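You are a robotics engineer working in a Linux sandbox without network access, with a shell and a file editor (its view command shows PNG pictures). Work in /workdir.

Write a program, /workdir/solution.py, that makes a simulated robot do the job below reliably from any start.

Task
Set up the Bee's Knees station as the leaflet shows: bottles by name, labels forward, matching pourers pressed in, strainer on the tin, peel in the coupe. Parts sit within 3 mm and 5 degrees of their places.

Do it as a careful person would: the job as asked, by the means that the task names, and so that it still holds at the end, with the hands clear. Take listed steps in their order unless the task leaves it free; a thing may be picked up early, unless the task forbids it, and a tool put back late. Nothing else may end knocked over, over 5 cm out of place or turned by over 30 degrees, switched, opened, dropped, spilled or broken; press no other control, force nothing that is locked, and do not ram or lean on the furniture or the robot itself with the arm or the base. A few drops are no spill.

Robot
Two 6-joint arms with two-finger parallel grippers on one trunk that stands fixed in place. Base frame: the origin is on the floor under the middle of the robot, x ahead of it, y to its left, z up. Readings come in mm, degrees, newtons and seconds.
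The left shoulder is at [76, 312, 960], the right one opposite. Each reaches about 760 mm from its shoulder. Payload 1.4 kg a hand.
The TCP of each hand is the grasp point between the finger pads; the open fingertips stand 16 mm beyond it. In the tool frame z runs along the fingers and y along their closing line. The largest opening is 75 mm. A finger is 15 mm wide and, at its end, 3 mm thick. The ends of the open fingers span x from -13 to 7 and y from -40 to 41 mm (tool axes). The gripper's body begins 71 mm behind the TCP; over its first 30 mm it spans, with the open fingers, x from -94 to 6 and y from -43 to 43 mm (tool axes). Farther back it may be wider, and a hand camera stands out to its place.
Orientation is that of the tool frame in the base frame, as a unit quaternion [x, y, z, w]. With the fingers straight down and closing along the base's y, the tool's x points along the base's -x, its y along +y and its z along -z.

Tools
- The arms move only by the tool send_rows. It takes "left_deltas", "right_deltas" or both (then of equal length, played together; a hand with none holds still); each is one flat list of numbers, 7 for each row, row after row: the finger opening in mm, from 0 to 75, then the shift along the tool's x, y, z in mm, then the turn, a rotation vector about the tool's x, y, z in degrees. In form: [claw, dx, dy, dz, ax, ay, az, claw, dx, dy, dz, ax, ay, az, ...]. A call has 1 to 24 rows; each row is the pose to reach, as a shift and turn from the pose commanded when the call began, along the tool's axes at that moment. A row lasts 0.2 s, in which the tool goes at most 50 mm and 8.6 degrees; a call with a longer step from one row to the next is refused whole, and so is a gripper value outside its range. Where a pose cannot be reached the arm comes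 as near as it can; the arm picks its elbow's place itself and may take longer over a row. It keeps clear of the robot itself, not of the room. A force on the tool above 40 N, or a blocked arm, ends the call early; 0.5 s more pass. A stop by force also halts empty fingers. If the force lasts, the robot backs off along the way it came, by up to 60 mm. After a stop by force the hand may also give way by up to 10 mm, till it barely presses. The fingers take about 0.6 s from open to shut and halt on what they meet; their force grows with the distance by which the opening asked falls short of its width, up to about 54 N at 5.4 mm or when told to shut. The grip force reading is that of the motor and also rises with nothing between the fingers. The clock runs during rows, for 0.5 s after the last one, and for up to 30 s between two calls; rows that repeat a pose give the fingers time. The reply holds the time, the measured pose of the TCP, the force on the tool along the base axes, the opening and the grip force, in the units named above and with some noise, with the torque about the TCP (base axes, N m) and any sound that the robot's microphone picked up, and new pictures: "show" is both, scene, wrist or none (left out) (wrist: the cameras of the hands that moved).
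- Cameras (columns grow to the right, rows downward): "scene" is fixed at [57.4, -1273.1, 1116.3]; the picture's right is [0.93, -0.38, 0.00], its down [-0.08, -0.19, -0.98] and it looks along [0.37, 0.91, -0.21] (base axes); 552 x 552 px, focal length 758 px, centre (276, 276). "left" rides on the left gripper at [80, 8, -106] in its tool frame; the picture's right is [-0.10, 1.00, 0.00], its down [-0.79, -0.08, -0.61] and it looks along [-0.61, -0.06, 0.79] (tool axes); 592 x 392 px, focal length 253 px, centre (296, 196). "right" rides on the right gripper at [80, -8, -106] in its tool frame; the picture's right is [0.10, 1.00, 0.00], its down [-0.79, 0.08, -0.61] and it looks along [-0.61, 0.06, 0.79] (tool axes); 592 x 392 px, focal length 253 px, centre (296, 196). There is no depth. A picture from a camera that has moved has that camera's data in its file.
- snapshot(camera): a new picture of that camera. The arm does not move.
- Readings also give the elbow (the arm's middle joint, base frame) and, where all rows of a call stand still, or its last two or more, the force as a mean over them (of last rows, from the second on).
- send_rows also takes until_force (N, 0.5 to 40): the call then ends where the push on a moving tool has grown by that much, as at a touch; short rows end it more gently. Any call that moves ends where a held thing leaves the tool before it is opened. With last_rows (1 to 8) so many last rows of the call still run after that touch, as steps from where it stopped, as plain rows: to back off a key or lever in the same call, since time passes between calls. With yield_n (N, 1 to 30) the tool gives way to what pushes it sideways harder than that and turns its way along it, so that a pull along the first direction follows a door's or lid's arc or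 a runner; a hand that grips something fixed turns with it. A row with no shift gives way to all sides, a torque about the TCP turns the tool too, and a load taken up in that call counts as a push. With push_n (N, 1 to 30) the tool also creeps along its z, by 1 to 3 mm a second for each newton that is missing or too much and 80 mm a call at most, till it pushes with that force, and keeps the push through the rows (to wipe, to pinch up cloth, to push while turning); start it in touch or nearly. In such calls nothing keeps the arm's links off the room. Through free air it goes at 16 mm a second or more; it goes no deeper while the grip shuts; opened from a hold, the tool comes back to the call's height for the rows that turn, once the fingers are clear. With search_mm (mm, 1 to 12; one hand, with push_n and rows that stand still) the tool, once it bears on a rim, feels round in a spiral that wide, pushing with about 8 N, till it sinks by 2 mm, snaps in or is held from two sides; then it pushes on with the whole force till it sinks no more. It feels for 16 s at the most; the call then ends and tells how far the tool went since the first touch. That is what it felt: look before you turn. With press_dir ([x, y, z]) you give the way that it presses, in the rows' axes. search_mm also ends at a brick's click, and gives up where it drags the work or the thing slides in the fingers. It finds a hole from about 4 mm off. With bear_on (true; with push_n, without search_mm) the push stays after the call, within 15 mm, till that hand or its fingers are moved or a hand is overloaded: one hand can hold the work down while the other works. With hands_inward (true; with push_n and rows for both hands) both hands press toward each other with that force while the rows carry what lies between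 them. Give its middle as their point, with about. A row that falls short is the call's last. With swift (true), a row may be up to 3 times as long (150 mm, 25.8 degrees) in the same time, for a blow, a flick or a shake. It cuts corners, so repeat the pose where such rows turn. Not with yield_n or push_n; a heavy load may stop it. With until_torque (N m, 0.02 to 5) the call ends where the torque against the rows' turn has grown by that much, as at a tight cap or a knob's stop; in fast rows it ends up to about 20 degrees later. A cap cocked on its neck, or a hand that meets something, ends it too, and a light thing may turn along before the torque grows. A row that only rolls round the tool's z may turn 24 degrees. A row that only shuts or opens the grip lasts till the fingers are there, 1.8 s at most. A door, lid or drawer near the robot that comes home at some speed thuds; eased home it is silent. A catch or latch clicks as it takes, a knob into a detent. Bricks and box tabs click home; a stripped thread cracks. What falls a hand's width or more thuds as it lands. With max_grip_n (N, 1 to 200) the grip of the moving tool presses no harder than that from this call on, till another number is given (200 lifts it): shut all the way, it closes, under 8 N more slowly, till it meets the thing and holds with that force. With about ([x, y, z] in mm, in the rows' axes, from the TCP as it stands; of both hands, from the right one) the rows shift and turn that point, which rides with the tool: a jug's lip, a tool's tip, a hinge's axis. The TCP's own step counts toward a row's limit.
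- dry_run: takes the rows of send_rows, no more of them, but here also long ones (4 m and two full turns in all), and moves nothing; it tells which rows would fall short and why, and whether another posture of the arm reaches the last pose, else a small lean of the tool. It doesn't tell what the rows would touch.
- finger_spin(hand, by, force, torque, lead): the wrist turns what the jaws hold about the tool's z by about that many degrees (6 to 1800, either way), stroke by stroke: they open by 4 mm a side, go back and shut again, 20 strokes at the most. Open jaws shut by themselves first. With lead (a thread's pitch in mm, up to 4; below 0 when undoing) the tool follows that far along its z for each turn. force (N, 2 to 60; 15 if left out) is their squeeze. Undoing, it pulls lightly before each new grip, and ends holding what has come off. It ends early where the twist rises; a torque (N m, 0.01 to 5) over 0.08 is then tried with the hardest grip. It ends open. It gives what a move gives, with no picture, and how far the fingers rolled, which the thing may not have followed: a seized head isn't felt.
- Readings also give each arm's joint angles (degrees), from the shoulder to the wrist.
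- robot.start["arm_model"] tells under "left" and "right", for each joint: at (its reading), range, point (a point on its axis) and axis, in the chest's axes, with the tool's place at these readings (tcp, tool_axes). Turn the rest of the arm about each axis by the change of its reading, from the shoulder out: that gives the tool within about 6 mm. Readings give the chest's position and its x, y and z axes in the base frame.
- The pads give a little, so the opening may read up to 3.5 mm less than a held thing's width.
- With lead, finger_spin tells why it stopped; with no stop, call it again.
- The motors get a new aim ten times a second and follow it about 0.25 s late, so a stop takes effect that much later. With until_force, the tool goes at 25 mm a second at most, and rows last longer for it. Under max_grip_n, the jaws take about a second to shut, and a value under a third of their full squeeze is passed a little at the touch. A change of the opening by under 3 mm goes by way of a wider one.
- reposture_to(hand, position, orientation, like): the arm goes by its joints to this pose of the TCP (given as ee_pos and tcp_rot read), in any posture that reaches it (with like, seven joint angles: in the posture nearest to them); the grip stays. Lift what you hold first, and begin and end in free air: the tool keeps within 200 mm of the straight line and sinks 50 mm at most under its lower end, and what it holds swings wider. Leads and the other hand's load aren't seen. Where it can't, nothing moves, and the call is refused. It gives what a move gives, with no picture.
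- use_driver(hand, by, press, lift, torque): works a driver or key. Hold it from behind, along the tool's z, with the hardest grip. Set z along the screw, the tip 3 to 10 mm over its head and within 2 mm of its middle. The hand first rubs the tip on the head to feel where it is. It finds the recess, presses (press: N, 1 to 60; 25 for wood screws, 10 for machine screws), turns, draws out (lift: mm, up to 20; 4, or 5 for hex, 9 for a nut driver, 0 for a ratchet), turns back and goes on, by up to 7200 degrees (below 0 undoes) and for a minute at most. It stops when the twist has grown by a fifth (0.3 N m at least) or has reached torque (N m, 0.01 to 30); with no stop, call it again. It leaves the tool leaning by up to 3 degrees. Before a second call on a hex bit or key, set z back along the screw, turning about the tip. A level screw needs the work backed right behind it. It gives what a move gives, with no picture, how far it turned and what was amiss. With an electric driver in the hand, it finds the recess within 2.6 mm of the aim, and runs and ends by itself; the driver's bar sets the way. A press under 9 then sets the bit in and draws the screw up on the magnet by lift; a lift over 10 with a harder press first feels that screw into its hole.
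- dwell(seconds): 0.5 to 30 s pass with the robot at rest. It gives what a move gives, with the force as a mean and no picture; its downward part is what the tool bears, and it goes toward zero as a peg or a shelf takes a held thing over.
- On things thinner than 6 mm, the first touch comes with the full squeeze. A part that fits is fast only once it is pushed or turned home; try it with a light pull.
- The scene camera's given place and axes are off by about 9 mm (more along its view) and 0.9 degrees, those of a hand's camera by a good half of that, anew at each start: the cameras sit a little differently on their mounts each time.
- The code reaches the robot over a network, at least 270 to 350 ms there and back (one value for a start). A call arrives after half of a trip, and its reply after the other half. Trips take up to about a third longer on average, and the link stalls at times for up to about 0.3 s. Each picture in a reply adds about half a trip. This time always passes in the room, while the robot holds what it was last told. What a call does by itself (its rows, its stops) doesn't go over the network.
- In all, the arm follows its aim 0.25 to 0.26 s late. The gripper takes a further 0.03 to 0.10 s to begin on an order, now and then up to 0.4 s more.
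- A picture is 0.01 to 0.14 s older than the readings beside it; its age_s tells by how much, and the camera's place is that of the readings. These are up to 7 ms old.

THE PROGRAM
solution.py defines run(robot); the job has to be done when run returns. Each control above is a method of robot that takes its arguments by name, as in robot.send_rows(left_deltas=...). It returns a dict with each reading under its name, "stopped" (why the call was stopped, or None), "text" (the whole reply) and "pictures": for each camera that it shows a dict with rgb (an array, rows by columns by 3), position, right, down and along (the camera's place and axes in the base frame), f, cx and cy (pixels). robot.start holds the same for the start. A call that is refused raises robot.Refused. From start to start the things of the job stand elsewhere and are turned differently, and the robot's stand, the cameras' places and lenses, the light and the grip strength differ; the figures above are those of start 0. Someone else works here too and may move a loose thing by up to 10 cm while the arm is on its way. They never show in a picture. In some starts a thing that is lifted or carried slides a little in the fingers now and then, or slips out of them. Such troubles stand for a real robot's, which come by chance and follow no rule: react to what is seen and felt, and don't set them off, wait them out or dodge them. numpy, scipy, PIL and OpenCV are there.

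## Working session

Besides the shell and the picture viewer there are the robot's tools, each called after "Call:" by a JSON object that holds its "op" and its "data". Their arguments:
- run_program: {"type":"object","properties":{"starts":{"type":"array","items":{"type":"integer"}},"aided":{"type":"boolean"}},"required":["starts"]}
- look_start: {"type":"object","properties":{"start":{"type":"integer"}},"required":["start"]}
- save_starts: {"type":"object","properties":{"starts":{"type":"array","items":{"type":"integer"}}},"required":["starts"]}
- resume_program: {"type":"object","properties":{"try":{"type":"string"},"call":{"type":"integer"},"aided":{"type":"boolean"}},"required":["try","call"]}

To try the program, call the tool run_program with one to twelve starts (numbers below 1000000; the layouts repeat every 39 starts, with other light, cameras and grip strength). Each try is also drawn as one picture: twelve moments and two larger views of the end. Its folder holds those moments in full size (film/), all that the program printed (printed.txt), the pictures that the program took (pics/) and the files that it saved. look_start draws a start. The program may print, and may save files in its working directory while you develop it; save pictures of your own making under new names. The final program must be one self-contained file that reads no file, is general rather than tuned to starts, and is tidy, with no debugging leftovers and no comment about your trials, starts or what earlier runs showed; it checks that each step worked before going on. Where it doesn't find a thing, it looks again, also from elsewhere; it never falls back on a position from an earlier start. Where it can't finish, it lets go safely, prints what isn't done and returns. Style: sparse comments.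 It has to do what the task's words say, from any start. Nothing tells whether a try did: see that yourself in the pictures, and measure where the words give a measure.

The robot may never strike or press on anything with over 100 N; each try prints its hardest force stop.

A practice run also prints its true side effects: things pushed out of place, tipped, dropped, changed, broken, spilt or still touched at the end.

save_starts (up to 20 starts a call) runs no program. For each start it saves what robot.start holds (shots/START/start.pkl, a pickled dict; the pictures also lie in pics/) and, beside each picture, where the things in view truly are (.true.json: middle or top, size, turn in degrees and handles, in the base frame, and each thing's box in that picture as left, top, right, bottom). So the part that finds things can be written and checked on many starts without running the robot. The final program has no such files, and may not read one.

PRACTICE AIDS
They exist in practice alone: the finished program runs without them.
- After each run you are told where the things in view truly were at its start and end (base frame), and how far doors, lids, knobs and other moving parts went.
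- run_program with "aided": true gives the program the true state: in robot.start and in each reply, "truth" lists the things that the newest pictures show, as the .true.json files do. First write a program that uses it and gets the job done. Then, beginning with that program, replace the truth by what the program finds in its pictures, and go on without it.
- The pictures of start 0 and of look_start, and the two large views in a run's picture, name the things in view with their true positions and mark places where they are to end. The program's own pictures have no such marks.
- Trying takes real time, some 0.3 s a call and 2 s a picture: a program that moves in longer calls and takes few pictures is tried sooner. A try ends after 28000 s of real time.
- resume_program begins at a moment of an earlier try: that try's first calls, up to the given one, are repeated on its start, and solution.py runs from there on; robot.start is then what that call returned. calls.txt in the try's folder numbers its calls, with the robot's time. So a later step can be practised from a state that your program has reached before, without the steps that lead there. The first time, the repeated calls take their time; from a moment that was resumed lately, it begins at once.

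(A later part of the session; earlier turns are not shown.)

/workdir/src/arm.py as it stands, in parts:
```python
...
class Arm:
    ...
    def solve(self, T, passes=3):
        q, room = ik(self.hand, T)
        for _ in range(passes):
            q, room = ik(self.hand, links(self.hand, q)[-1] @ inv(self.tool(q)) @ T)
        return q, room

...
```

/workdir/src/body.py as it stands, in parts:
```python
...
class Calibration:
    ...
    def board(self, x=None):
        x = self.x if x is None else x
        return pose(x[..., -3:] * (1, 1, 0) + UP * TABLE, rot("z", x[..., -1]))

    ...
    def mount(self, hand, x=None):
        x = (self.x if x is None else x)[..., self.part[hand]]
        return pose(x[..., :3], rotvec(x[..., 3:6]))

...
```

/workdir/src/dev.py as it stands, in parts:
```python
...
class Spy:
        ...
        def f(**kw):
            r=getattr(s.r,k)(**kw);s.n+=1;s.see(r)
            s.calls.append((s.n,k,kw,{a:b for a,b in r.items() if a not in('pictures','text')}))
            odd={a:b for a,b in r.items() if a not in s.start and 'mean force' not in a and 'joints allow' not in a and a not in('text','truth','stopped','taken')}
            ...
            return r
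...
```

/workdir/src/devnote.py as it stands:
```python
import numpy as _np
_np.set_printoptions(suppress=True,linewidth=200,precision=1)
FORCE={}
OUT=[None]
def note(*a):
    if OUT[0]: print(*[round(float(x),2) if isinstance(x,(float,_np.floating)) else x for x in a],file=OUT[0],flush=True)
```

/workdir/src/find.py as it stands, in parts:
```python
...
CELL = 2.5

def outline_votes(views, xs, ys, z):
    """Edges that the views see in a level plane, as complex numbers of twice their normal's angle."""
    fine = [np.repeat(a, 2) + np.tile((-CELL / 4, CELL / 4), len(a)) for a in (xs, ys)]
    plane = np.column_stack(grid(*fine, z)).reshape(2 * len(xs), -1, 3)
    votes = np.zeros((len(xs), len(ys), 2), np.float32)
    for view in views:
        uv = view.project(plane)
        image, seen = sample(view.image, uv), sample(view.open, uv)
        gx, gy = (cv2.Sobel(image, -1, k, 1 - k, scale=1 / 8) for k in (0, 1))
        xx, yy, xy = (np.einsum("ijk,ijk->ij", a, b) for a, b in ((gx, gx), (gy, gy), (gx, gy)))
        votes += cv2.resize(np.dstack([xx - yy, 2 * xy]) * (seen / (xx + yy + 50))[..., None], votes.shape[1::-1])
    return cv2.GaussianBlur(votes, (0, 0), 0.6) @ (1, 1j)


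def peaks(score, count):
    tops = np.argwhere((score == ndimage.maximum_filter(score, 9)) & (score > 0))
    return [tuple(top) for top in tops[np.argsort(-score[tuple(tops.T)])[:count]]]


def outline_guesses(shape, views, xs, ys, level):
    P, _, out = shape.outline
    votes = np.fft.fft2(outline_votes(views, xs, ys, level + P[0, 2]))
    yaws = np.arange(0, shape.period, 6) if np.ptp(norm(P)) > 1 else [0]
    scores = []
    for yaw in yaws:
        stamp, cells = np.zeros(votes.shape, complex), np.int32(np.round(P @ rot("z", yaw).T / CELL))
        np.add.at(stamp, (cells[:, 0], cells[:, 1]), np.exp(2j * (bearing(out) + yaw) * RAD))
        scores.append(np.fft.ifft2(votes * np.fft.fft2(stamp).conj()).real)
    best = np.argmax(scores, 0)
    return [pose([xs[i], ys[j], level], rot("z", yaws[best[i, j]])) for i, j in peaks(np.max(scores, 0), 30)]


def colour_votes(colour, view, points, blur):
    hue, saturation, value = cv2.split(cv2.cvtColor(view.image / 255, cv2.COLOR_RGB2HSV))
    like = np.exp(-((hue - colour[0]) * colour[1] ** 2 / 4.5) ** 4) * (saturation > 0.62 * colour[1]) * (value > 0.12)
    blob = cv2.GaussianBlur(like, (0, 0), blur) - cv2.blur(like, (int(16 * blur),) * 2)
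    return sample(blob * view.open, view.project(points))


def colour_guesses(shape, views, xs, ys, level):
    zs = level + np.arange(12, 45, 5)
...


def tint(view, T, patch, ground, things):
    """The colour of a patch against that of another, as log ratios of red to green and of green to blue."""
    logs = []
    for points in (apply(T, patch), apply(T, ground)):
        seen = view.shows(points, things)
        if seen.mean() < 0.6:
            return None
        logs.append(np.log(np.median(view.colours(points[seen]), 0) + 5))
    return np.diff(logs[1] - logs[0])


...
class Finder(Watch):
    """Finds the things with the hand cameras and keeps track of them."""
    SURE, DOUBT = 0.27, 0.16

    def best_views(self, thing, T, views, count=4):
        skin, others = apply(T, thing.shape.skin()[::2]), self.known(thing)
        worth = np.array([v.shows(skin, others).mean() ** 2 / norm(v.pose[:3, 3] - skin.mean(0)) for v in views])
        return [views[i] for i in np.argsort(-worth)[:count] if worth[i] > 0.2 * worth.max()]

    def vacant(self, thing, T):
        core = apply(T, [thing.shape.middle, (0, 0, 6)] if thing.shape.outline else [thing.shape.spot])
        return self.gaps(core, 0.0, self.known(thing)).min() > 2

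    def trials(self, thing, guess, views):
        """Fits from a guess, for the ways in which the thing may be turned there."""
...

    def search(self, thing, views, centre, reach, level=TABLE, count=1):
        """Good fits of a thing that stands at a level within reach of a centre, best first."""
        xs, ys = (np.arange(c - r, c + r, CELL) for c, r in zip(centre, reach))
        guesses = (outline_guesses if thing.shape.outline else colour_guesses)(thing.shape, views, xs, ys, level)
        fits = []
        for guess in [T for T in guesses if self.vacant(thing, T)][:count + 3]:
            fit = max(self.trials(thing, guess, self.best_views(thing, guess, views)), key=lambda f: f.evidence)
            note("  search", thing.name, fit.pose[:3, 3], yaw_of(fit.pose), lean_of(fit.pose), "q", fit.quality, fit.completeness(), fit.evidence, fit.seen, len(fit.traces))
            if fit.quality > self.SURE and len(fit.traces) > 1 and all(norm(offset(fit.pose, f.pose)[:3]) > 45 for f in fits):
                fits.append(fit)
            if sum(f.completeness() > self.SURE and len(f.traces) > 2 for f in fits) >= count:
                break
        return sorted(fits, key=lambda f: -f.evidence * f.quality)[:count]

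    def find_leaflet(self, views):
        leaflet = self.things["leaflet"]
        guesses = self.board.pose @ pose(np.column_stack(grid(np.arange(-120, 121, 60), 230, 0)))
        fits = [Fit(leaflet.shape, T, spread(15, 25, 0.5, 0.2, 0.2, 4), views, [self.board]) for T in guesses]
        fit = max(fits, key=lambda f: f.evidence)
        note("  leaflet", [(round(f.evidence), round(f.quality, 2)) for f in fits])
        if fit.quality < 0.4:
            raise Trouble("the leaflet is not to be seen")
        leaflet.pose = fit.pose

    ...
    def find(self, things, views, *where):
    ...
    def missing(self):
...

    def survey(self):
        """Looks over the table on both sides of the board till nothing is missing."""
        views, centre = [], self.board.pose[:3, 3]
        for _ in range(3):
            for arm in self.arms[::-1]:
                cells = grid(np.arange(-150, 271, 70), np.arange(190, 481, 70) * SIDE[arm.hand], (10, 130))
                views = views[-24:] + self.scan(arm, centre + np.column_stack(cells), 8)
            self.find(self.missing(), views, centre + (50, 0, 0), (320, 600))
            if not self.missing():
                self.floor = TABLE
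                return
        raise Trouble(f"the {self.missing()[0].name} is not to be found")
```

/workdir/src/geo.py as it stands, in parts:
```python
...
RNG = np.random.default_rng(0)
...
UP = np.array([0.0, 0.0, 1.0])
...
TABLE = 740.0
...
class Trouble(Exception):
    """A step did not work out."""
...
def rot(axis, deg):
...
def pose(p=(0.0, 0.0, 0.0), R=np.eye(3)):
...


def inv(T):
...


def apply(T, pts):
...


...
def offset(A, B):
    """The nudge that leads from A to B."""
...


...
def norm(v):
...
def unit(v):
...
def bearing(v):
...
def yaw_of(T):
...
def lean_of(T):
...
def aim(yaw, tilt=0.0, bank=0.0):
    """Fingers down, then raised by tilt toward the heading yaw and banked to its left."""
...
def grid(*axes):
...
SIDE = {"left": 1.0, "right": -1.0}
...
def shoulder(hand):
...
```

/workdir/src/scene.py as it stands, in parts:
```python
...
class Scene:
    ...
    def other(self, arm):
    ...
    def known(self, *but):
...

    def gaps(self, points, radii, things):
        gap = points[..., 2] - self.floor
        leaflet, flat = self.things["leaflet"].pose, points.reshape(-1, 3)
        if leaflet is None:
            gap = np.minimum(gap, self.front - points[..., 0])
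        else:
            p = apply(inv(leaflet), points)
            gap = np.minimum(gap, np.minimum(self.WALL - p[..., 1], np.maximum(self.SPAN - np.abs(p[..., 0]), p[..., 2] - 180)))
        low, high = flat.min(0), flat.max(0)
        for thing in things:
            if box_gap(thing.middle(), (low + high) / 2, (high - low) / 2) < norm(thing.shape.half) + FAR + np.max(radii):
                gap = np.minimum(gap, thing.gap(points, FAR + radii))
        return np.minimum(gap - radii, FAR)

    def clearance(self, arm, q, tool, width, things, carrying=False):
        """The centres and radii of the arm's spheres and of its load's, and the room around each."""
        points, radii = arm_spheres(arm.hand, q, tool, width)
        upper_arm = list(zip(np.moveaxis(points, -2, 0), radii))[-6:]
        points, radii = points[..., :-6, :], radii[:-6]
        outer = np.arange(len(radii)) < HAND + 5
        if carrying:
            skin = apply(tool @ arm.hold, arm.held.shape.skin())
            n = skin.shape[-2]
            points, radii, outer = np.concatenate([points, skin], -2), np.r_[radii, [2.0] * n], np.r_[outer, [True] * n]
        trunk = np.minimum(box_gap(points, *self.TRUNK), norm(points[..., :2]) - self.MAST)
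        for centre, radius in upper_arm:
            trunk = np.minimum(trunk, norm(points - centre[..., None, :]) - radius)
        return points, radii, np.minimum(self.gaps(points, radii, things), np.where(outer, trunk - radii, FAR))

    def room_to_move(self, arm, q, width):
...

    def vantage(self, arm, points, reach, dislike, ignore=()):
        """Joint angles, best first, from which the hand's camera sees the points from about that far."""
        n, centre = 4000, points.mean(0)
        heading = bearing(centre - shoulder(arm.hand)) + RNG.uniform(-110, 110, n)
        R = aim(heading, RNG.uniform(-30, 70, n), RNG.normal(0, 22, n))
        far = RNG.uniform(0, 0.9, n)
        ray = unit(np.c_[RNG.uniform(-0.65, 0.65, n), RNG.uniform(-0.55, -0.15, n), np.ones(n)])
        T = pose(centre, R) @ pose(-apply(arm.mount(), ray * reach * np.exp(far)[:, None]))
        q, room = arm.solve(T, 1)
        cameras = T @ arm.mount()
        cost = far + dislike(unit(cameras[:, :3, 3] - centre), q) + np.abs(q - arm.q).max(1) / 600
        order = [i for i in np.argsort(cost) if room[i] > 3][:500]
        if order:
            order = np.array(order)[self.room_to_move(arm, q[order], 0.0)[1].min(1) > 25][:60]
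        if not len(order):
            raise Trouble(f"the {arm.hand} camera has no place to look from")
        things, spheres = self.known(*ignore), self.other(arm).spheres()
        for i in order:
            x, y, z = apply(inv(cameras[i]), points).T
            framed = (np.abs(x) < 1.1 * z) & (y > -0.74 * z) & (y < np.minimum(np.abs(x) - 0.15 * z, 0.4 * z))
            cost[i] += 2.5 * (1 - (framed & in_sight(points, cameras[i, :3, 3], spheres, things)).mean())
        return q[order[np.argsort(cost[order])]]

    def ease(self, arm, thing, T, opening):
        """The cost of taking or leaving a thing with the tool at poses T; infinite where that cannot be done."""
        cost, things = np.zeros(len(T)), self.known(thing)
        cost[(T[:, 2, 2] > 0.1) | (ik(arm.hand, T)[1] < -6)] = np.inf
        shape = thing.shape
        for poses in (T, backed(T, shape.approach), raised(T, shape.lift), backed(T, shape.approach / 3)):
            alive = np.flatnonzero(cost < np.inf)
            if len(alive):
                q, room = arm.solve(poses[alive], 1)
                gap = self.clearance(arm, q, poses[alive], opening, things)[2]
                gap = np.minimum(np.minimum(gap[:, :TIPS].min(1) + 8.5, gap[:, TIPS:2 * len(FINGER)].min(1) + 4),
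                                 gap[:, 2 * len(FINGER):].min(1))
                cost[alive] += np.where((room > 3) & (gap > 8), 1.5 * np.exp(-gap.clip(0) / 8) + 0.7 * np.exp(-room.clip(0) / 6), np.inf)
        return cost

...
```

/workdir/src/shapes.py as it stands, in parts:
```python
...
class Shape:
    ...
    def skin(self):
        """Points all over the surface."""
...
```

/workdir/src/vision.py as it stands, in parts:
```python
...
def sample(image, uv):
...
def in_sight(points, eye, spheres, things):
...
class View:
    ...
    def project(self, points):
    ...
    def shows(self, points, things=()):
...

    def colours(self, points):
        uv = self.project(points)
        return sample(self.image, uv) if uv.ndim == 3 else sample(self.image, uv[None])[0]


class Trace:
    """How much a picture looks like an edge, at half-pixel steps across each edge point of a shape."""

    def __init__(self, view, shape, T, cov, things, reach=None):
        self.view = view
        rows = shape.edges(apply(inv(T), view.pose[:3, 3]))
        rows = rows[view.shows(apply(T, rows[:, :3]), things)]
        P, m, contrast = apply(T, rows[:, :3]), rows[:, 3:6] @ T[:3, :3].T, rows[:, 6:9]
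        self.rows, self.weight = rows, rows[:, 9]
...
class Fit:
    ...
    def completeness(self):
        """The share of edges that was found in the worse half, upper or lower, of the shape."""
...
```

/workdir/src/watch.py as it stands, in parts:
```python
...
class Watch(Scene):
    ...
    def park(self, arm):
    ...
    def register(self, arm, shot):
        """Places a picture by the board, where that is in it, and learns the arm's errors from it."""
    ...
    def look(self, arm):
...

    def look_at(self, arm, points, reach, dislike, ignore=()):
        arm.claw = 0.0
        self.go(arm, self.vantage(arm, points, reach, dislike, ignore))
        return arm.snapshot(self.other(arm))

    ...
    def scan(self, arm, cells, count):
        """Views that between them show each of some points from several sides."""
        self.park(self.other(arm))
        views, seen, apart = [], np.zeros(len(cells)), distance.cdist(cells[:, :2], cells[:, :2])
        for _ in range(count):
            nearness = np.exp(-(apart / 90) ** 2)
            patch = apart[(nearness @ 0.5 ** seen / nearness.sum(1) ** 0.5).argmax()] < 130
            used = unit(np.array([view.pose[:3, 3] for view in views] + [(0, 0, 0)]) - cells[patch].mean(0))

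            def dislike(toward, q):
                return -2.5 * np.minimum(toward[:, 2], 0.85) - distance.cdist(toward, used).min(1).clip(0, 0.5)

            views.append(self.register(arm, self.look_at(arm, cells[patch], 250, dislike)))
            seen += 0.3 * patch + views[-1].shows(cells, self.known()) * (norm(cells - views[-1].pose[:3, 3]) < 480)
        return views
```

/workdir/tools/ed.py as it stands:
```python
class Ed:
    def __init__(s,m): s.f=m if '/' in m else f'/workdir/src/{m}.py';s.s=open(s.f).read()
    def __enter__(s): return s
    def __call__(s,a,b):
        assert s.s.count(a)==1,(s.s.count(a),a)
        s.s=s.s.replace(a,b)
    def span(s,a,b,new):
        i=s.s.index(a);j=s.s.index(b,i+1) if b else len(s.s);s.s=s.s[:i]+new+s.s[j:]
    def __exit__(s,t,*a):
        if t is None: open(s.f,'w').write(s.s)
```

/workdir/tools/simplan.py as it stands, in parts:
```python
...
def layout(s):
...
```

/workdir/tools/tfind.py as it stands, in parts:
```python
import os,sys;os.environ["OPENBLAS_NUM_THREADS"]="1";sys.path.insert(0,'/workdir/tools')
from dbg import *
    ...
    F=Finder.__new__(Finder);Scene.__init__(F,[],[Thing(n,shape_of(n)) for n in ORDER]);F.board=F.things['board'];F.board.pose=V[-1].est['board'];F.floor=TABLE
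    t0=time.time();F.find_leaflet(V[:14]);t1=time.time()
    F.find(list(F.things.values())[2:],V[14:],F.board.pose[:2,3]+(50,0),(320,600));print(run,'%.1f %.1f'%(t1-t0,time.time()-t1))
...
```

View /workdir/v/a.png

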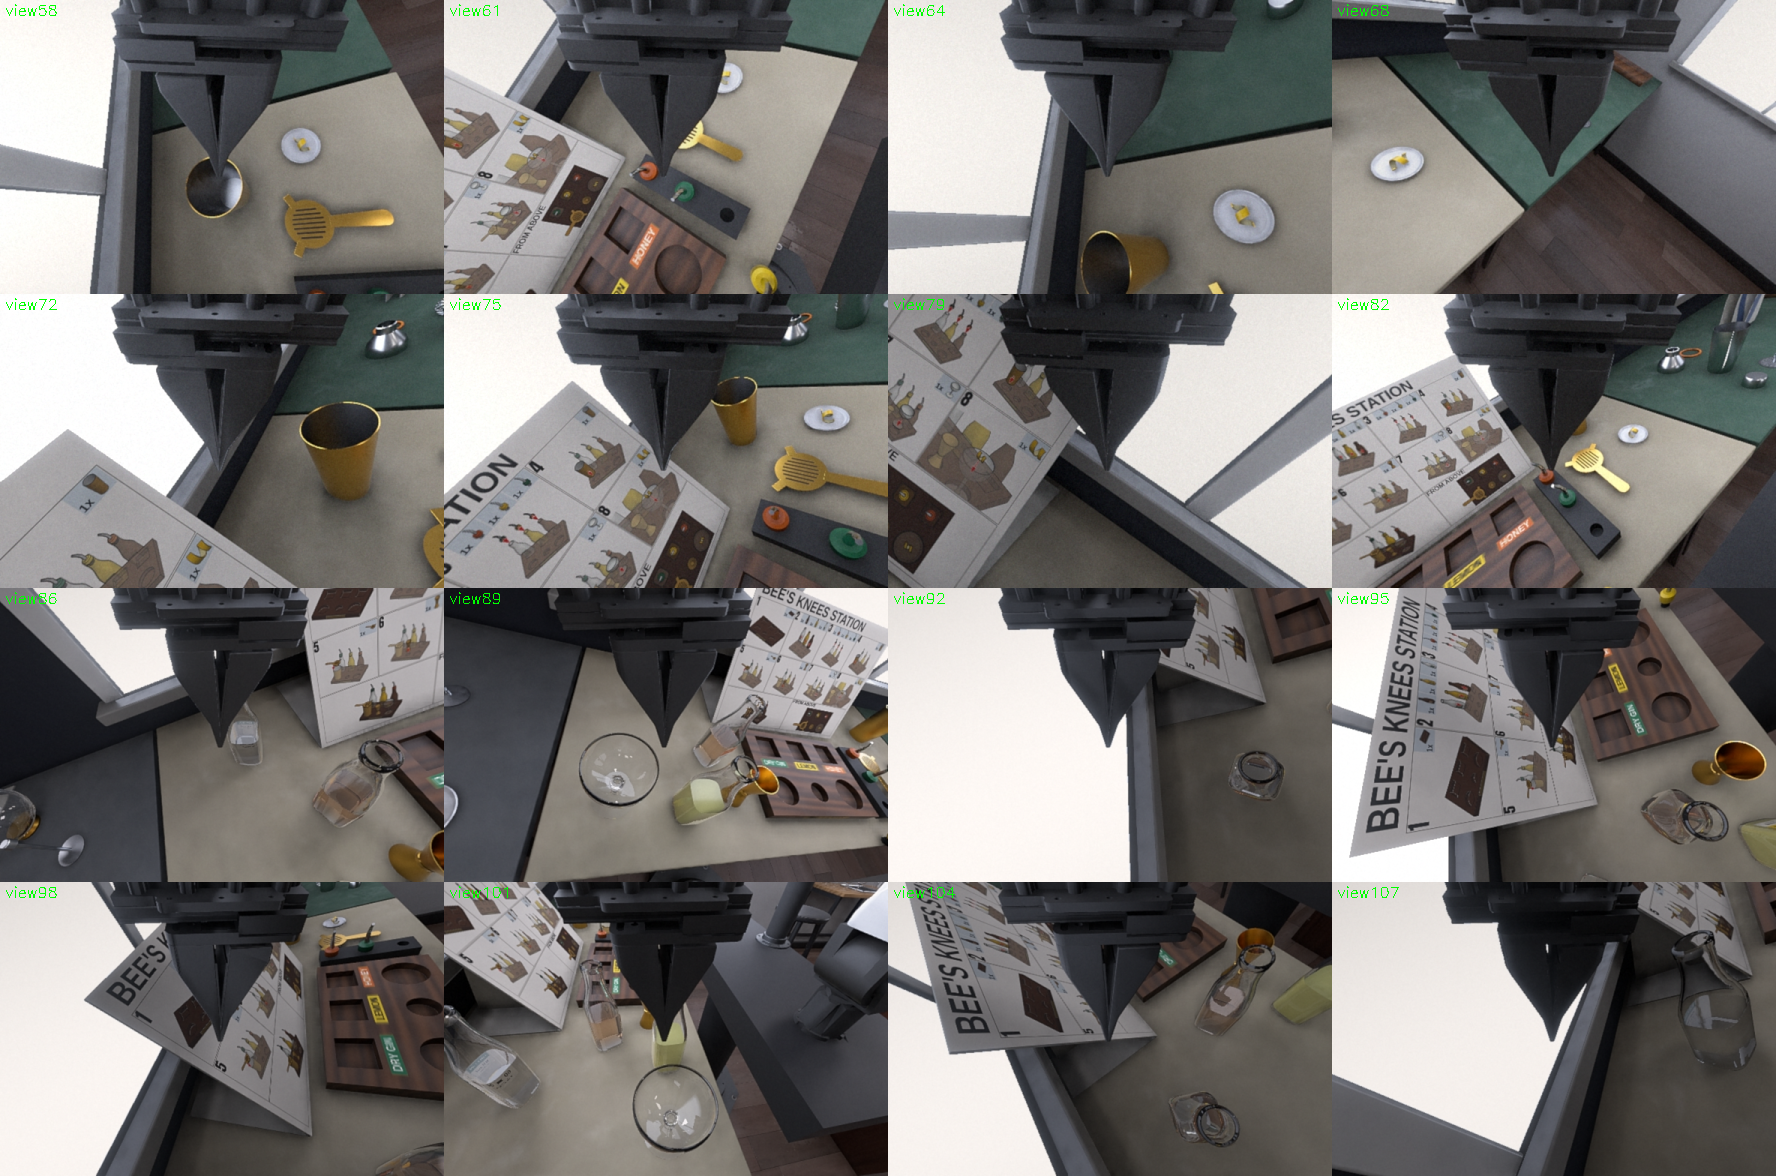

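```bash
cd /workdir && python - <<'EOF'
import sys;sys.path.insert(0,'/workdir/tools')
from simplan import *
import json
P=[]
for s in range(39):
    if not any(t['name']=='station leaflet' for c in ['scene','left','right'] for t in json.load(open(f'/workdir/shots/{s}/pics/000_{c}.true.json'))['things']): continue
    th=layout(s);p=np.vstack([apply(inv(th['leaflet'].pose)@t.pose,t.shape.skin()) for n,t in th.items() if n!='leaflet' and t.pose is not None]);P.append(np.r_[p.min(0)[:2],p.max(0)[:2],th['leaflet'].pose[:2,3],yaw_of(th['leaflet'].pose)])
P=np.array(P);print(len(P));print(np.percentile(P,[0,10,50,90,100],axis=0))
EOF
cat > /tmp/e.py <<'EOF'
import sys;sys.path.insert(0,'/workdir/tools')
from ed import Ed
with Ed('vision') as e:
    e.span("    def colours(self","class Trace",'''    def colours(self, points):
        return sample(self.image, self.project(points)[None])[0]

    def from_above(self, image, corner, step, size, z):
        """An image of this view laid on a level plane, with rows along x and columns along y."""
        K = np.array([[self.f, 0, self.centre[0]], [0, self.f, self.centre[1]], [0, 0, 1]])
        H = K @ inv(self.pose)[:3] @ [[0, step, corner[0]], [step, 0, corner[1]], [0, 0, z], [0, 0, 1]]
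        return cv2.warpPerspective(image, H, (size[1], size[0]), flags=cv2.INTER_LINEAR | cv2.WARP_INVERSE_MAP)


''')
with Ed('find') as e:
    e.span("def outline_votes","def peaks",'''def outline_votes(views, corner, size, z):
    """Edges that the views see in a level plane, as complex numbers of twice their normal's angle."""
    votes, count = 0.0, 2.0
    for view in views:
        image, seen = (view.from_above(a, corner - CELL / 4, CELL / 2, 2 * size, z) for a in (view.image, view.open))
        gx, gy = (cv2.Sobel(image, -1, k, 1 - k, scale=1 / 8) for k in (0, 1))
        xx, yy, xy = (cv2.transform(a * b, np.ones((1, 3))) for a, b in ((gx, gx), (gy, gy), (gx, gy)))
        votes += cv2.resize(np.dstack([xx - yy, 2 * xy]) * (seen / (xx + yy + 50))[..., None], size[::-1])
        count += seen[::2, ::2]
    return cv2.GaussianBlur(votes, (0, 0), 0.6) @ (1, 1j) / np.sqrt(count)


''')
    e("def outline_guesses(shape, views, xs, ys, level):","def outline_guesses(shape, views, corner, size, level):")
    e("outline_votes(views, xs, ys, level","outline_votes(views, corner, size, level")
    e('''[pose([xs[i], ys[j], level], rot("z", yaws[best[i, j]])) for i, j in peaks(np.max(scores, 0), 30)]''','''[pose([*corner + CELL * np.array(at), level], rot("z", yaws[best[at]])) for at in peaks(np.max(scores, 0), 40)]''')
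    e.span("def colour_votes","def tint",'''def colour_guesses(shape, views, corner, size, level):
    (wanted, full), blur, zs, score = shape.colour, shape.half[1] / 3, level + np.arange(12, 45, 5), 0.0
    for view in views:
        hue, saturation, value = cv2.split(cv2.cvtColor(view.image / 255, cv2.COLOR_RGB2HSV))
        like = np.exp(-((hue - wanted) * full ** 2 / 4.5) ** 4) * (saturation > 0.62 * full) * (value > 0.12)
        blob = (cv2.GaussianBlur(like, (0, 0), blur) - cv2.blur(like, (int(16 * blur),) * 2) - 0.12) * view.open
        score += np.dstack([view.from_above(blob, corner, CELL, size, z) for z in zs])
    return [pose(np.r_[corner + (CELL * i, CELL * j), zs[k]] - shape.spot) for i, j, k in peaks(score - 0.2, 40)]


''')
    e("        return self.gaps(core, 0.0, self.known(thing)).min() > 2","        return self.over_table(core).all() and self.gaps(core, 0.0, self.known(thing), TABLE).min() > 2")
    e.span("    def search(self","    def find_leaflet",'''    def close_views(self, arm, thing, T, count, reach=170, steep=0.5):
        """Views of a thing at T from different sides."""
        points, views = apply(T, thing.shape.skin()[::2]), []

        def dislike(toward, q):
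            used = unit(np.array([view.pose[:3, 3] for view in views] + [-1e4 * UP]) - points.mean(0))
            return 3 * np.maximum(steep - toward[:, 2], 0) - distance.cdist(toward, used).min(1).clip(0, 0.9)

        for _ in range(count):
            views.append(self.register(arm, self.look_at(arm, points, reach, dislike, [thing])))
        return views

    def nearest_arm(self, point):
        arm = self.arms[int(point[1] < 0)]
        self.park(self.other(arm))
        return arm

    def search(self, thing, views, centre, reach, level=TABLE, count=1):
        """Fits of a thing that stands at a level within reach of a centre. Doubtful ones get a closer look."""
        area = centre[:2] - reach, np.int32(np.multiply(reach, 2 / CELL))
        guesses = (outline_guesses if thing.shape.outline else colour_guesses)(thing.shape, views, *area, level)
        fits = []
        for guess in [T for T in guesses if self.vacant(thing, T)][:count + 4]:
            if len(fits) == count or any(norm(offset(guess, f.pose)[:3]) < 45 for f in fits):
                continue
            for again in (False, True):
                fit = max(self.trials(thing, guess, self.best_views(thing, guess, views)), key=lambda f: f.evidence)
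                note("  search", thing.name, fit.pose[:3, 3], yaw_of(fit.pose), lean_of(fit.pose), "q", fit.quality, fit.completeness(), fit.evidence, fit.seen, len(fit.traces))
                if fit.quality > self.SURE and fit.completeness() > self.DOUBT and len(fit.traces) > 2:
                    fits.append(fit)
                    break
                if again or fit.quality + fit.completeness() < 2.2 * self.DOUBT:
                    break
                views += self.close_views(self.nearest_arm(guess[:3, 3]), thing, fit.pose, 3)
        return fits

''')
    e("SURE, DOUBT = 0.27, 0.16","SURE, DOUBT = 0.31, 0.18")
    e.span("        views, centre = [], self.board.pose[:3, 3]","            if not self.missing():",'''        views, frame = [], self.things["leaflet"].pose
        for _ in range(3):
            for arm in self.arms[::-1]:
                cells = grid(-np.arange(150, 460, 60) * SIDE[arm.hand], np.arange(-360, 61, 60), (10, 150))
                cells = apply(frame, np.column_stack(cells))
                views = views[-20:] + self.scan(arm, cells[self.gaps(cells, 0.0, self.known(), 0.0) > 15], 7)
            self.find(self.missing(), views, apply(frame, (0, -170, 0)), (320, 600))
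''')
with Ed('scene') as e:
    e("""    def gaps(self, points, radii, things):
        gap = points[..., 2] - self.floor""","""    def over_table(self, points):
        p = apply(inv(self.things["leaflet"].pose), points)
        return (np.abs(p[..., 0]) < self.SPAN - 110) & (p[..., 1] > -460)

    def gaps(self, points, radii, things, floor):
        gap = points[..., 2] - floor""")
    e("self.gaps(points, radii, things), np.where","self.gaps(points, radii, things, self.floor), np.where")
    e.span("    def vantage","    def ease",'''    def vantage(self, arm, points, reach, dislike, ignore=(), worth=None):
        """Joint angles, best first, from which the hand's camera sees the points from about that far."""
        worth = np.full(len(points), 2.5 / len(points)) if worth is None else worth
        n, centre = 5000, worth @ points / worth.sum()
        heading = bearing(centre - shoulder(arm.hand)) + RNG.uniform(-110, 110, n)
        R = aim(heading, RNG.uniform(-30, 70, n), RNG.normal(0, 22, n))
        far = RNG.uniform(0, 1.0, n)
        ray = unit(np.c_[RNG.uniform(-0.65, 0.65, n), RNG.uniform(-0.55, -0.1, n), np.ones(n)])
        T = pose(centre, R) @ pose(-apply(arm.mount(), ray * reach * np.exp(far)[:, None]))
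        q, room = arm.solve(T, 1)
        q, cameras, far = q[room > 3], T[room > 3] @ arm.mount(), far[room > 3]
        x, y, z = np.moveaxis(apply(inv(cameras), points), -1, 0)
        framed = (np.abs(x) < 1.1 * z) & (y > -0.74 * z) & (y < np.minimum(np.abs(x) - 0.15 * z, 0.4 * z))
        cost = far + dislike(unit(cameras[:, :3, 3] - centre), q) + np.abs(q - arm.q).max(1) / 600 - framed @ worth
        order = np.argsort(cost)[:700]
        if len(order):
            order = order[self.room_to_move(arm, q[order], 0.0)[1].min(1) > 25][:60]
        if not len(order):
            raise Trouble(f"the {arm.hand} camera has no place to look from")
        things, spheres = self.known(*ignore), self.other(arm).spheres()
        for i in order:
            cost[i] += (framed[i] & ~in_sight(points, cameras[i, :3, 3], spheres, things)) @ worth
        return q[order[np.argsort(cost[order])]]

''')
with Ed('watch') as e:
    e("def look_at(self, arm, points, reach, dislike, ignore=()):","def look_at(self, arm, *wish, **details):")
    e("self.vantage(arm, points, reach, dislike, ignore)","self.vantage(arm, *wish, **details)")
    e.span("        views, seen, apart =",None,'''        views, need = [], np.ones(len(cells))
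        for _ in range(count):
            used = unit(np.array([view.pose[:3, 3] for view in views] + [(0, 0, 0)]) - need @ cells / need.sum())

            def dislike(toward, q):
                return -3 * np.minimum(toward[:, 2], 0.8) - distance.cdist(toward, used).min(1).clip(0, 0.5)

            views.append(self.register(arm, self.look_at(arm, cells, 230, dislike, worth=4 * need / need.sum())))
            need[views[-1].shows(cells, self.known()) & (norm(cells - views[-1].pose[:3, 3]) < 500)] *= 0.5
        return views
''')
with Ed('tools/tfind.py') as e:
    e("    t0=time.time();F.find","    F.close_views=lambda a,t,*x:print('    closer look',t.name) or [];F.nearest_arm=lambda p:0\n    t0=time.time();F.find")
EOF
python /tmp/e.py; (python tools/tfind.py 016_start9 5 12 18 > /tmp/a.txt 2>&1 & python tools/tfind.py 016_start19 21 30 31 > /tmp/b.txt 2>&1; wait); cat /tmp/a.txt /tmp/b.txt
```

```text
21
[[-532.47 -391.62  376.2   -79.23  558.   -167.    -91.  ]
 [-499.09 -387.11  390.32  -30.8   578.   -108.    -90.  ]
 [-471.83 -362.3   449.      2.28  634.    -50.    -90.  ]
 [-424.84 -344.34  490.     61.19  720.      0.    -90.  ]
 [-393.61 -315.62  495.98   88.59  734.     11.    -88.  ]]
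    closer look coupe
    closer look yellow pourer
    closer look yellow pourer
016_start9 0.7 28.9
    tin [-6.26  5.22  1.32] 0 0 
    strainer [-3.4   5.59  1.34] 0 0 
    dish [-3.77  6.42 -0.71] 0 0 
    coupe MISSING
    gin bottle [-0.08 -7.28 -0.32] -95 0 [ 0.  0. -1. -3.]
    lemon bottle MISSING
    honey bottle [-0.13 -4.94 -0.14] 90 0 [ 0.   -1.   -2.82  0.  ]
    yellow pourer MISSING
    orange pourer [-2.07  2.34 -1.9 ] -8 2 
    peel [-3.43  7.14 -1.39] 1 0 
    closer look coupe
010_start5 1.6 7.0
    coupe MISSING
    lemon bottle [-2.88  0.68  0.02] -90 0 [ 0.  0. -2. -3.]
    honey bottle [-0.26  0.81 -0.63] -4 1 [ 0. -3. -1.  0.]
    closer look jigger
    closer look gin bottle
010_start12 1.1 7.9
    jigger MISSING
    gin bottle [-3.14  0.44  0.27] -3 0 [ 0.  0. -3.  0.]
    lemon bottle [-3.06 -1.82  0.28] -7 0 [ 1. -3.  0.  0.]
    honey bottle MISSING
    orange pourer [-0.24  2.13 -0.82] 10 1 
    closer look holder
    closer look holder
    closer look holder
    closer look green pourer
    closer look orange pourer
    closer look orange pourer
    closer look orange pourer
    closer look orange pourer
010_start18 0.8 32.9
    holder MISSING
    gin bottle [ 1.58 -1.   -0.08] 0 0 [ 0.87 -3.    0.    0.  ]
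    lemon bottle [ 0.93 -0.92 -0.03] -5 0 [ 0. -1. -2. -1.]
    green pourer MISSING
    yellow pourer [-1.   -1.05 -1.07] -10 1 
    orange pourer MISSING
    closer look jigger
    closer look gin bottle
016_start19 0.7 14.1
    jigger MISSING
    gin bottle [-1.73  0.77  0.13] -2 0 [ 0.  0. -2. -3.]
    lemon bottle [-3.82  1.32  0.6 ] 86 0 [ 0.  0. -3.  0.]
    honey bottle MISSING
    green pourer [ 1.29 -0.42  0.38] 6 1 
    yellow pourer [ 1.99 -0.87  0.61] 5 1 
    orange pourer [ 1.49  1.   -2.07] 4 89 
    closer look dish
    closer look peel
    closer look gin bottle
    closer look gin bottle
    closer look gin bottle
010_start21 1.3 10.2
    dish MISSING
    gin bottle MISSING
    lemon bottle MISSING
    honey bottle MISSING
    orange pourer [-1.46  0.88  0.64] -8 3 
    peel MISSING
    closer look jigger
    closer look jigger
    closer look dish
    closer look dish
    closer look yellow pourer
    closer look yellow pourer
    closer look gin bottle
    closer look gin bottle
010_start30 0.6 27.3
    jigger MISSING
    dish MISSING
    gin bottle MISSING
    lemon bottle [0.1  0.08 0.17] -90 0 [ 0.  0. -2. -2.]
    yellow pourer MISSING
    orange pourer [-0.61  1.69 -0.88] 1 86 
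    closer look jigger
010_start31 1.3 10.5
    jigger MISSING
    gin bottle [ 2.56 -0.58  1.13] -5 0 [ 0.53 -2.    0.    0.  ]
    orange pourer [-1.91 -1.84  2.  ] -40 43 
```

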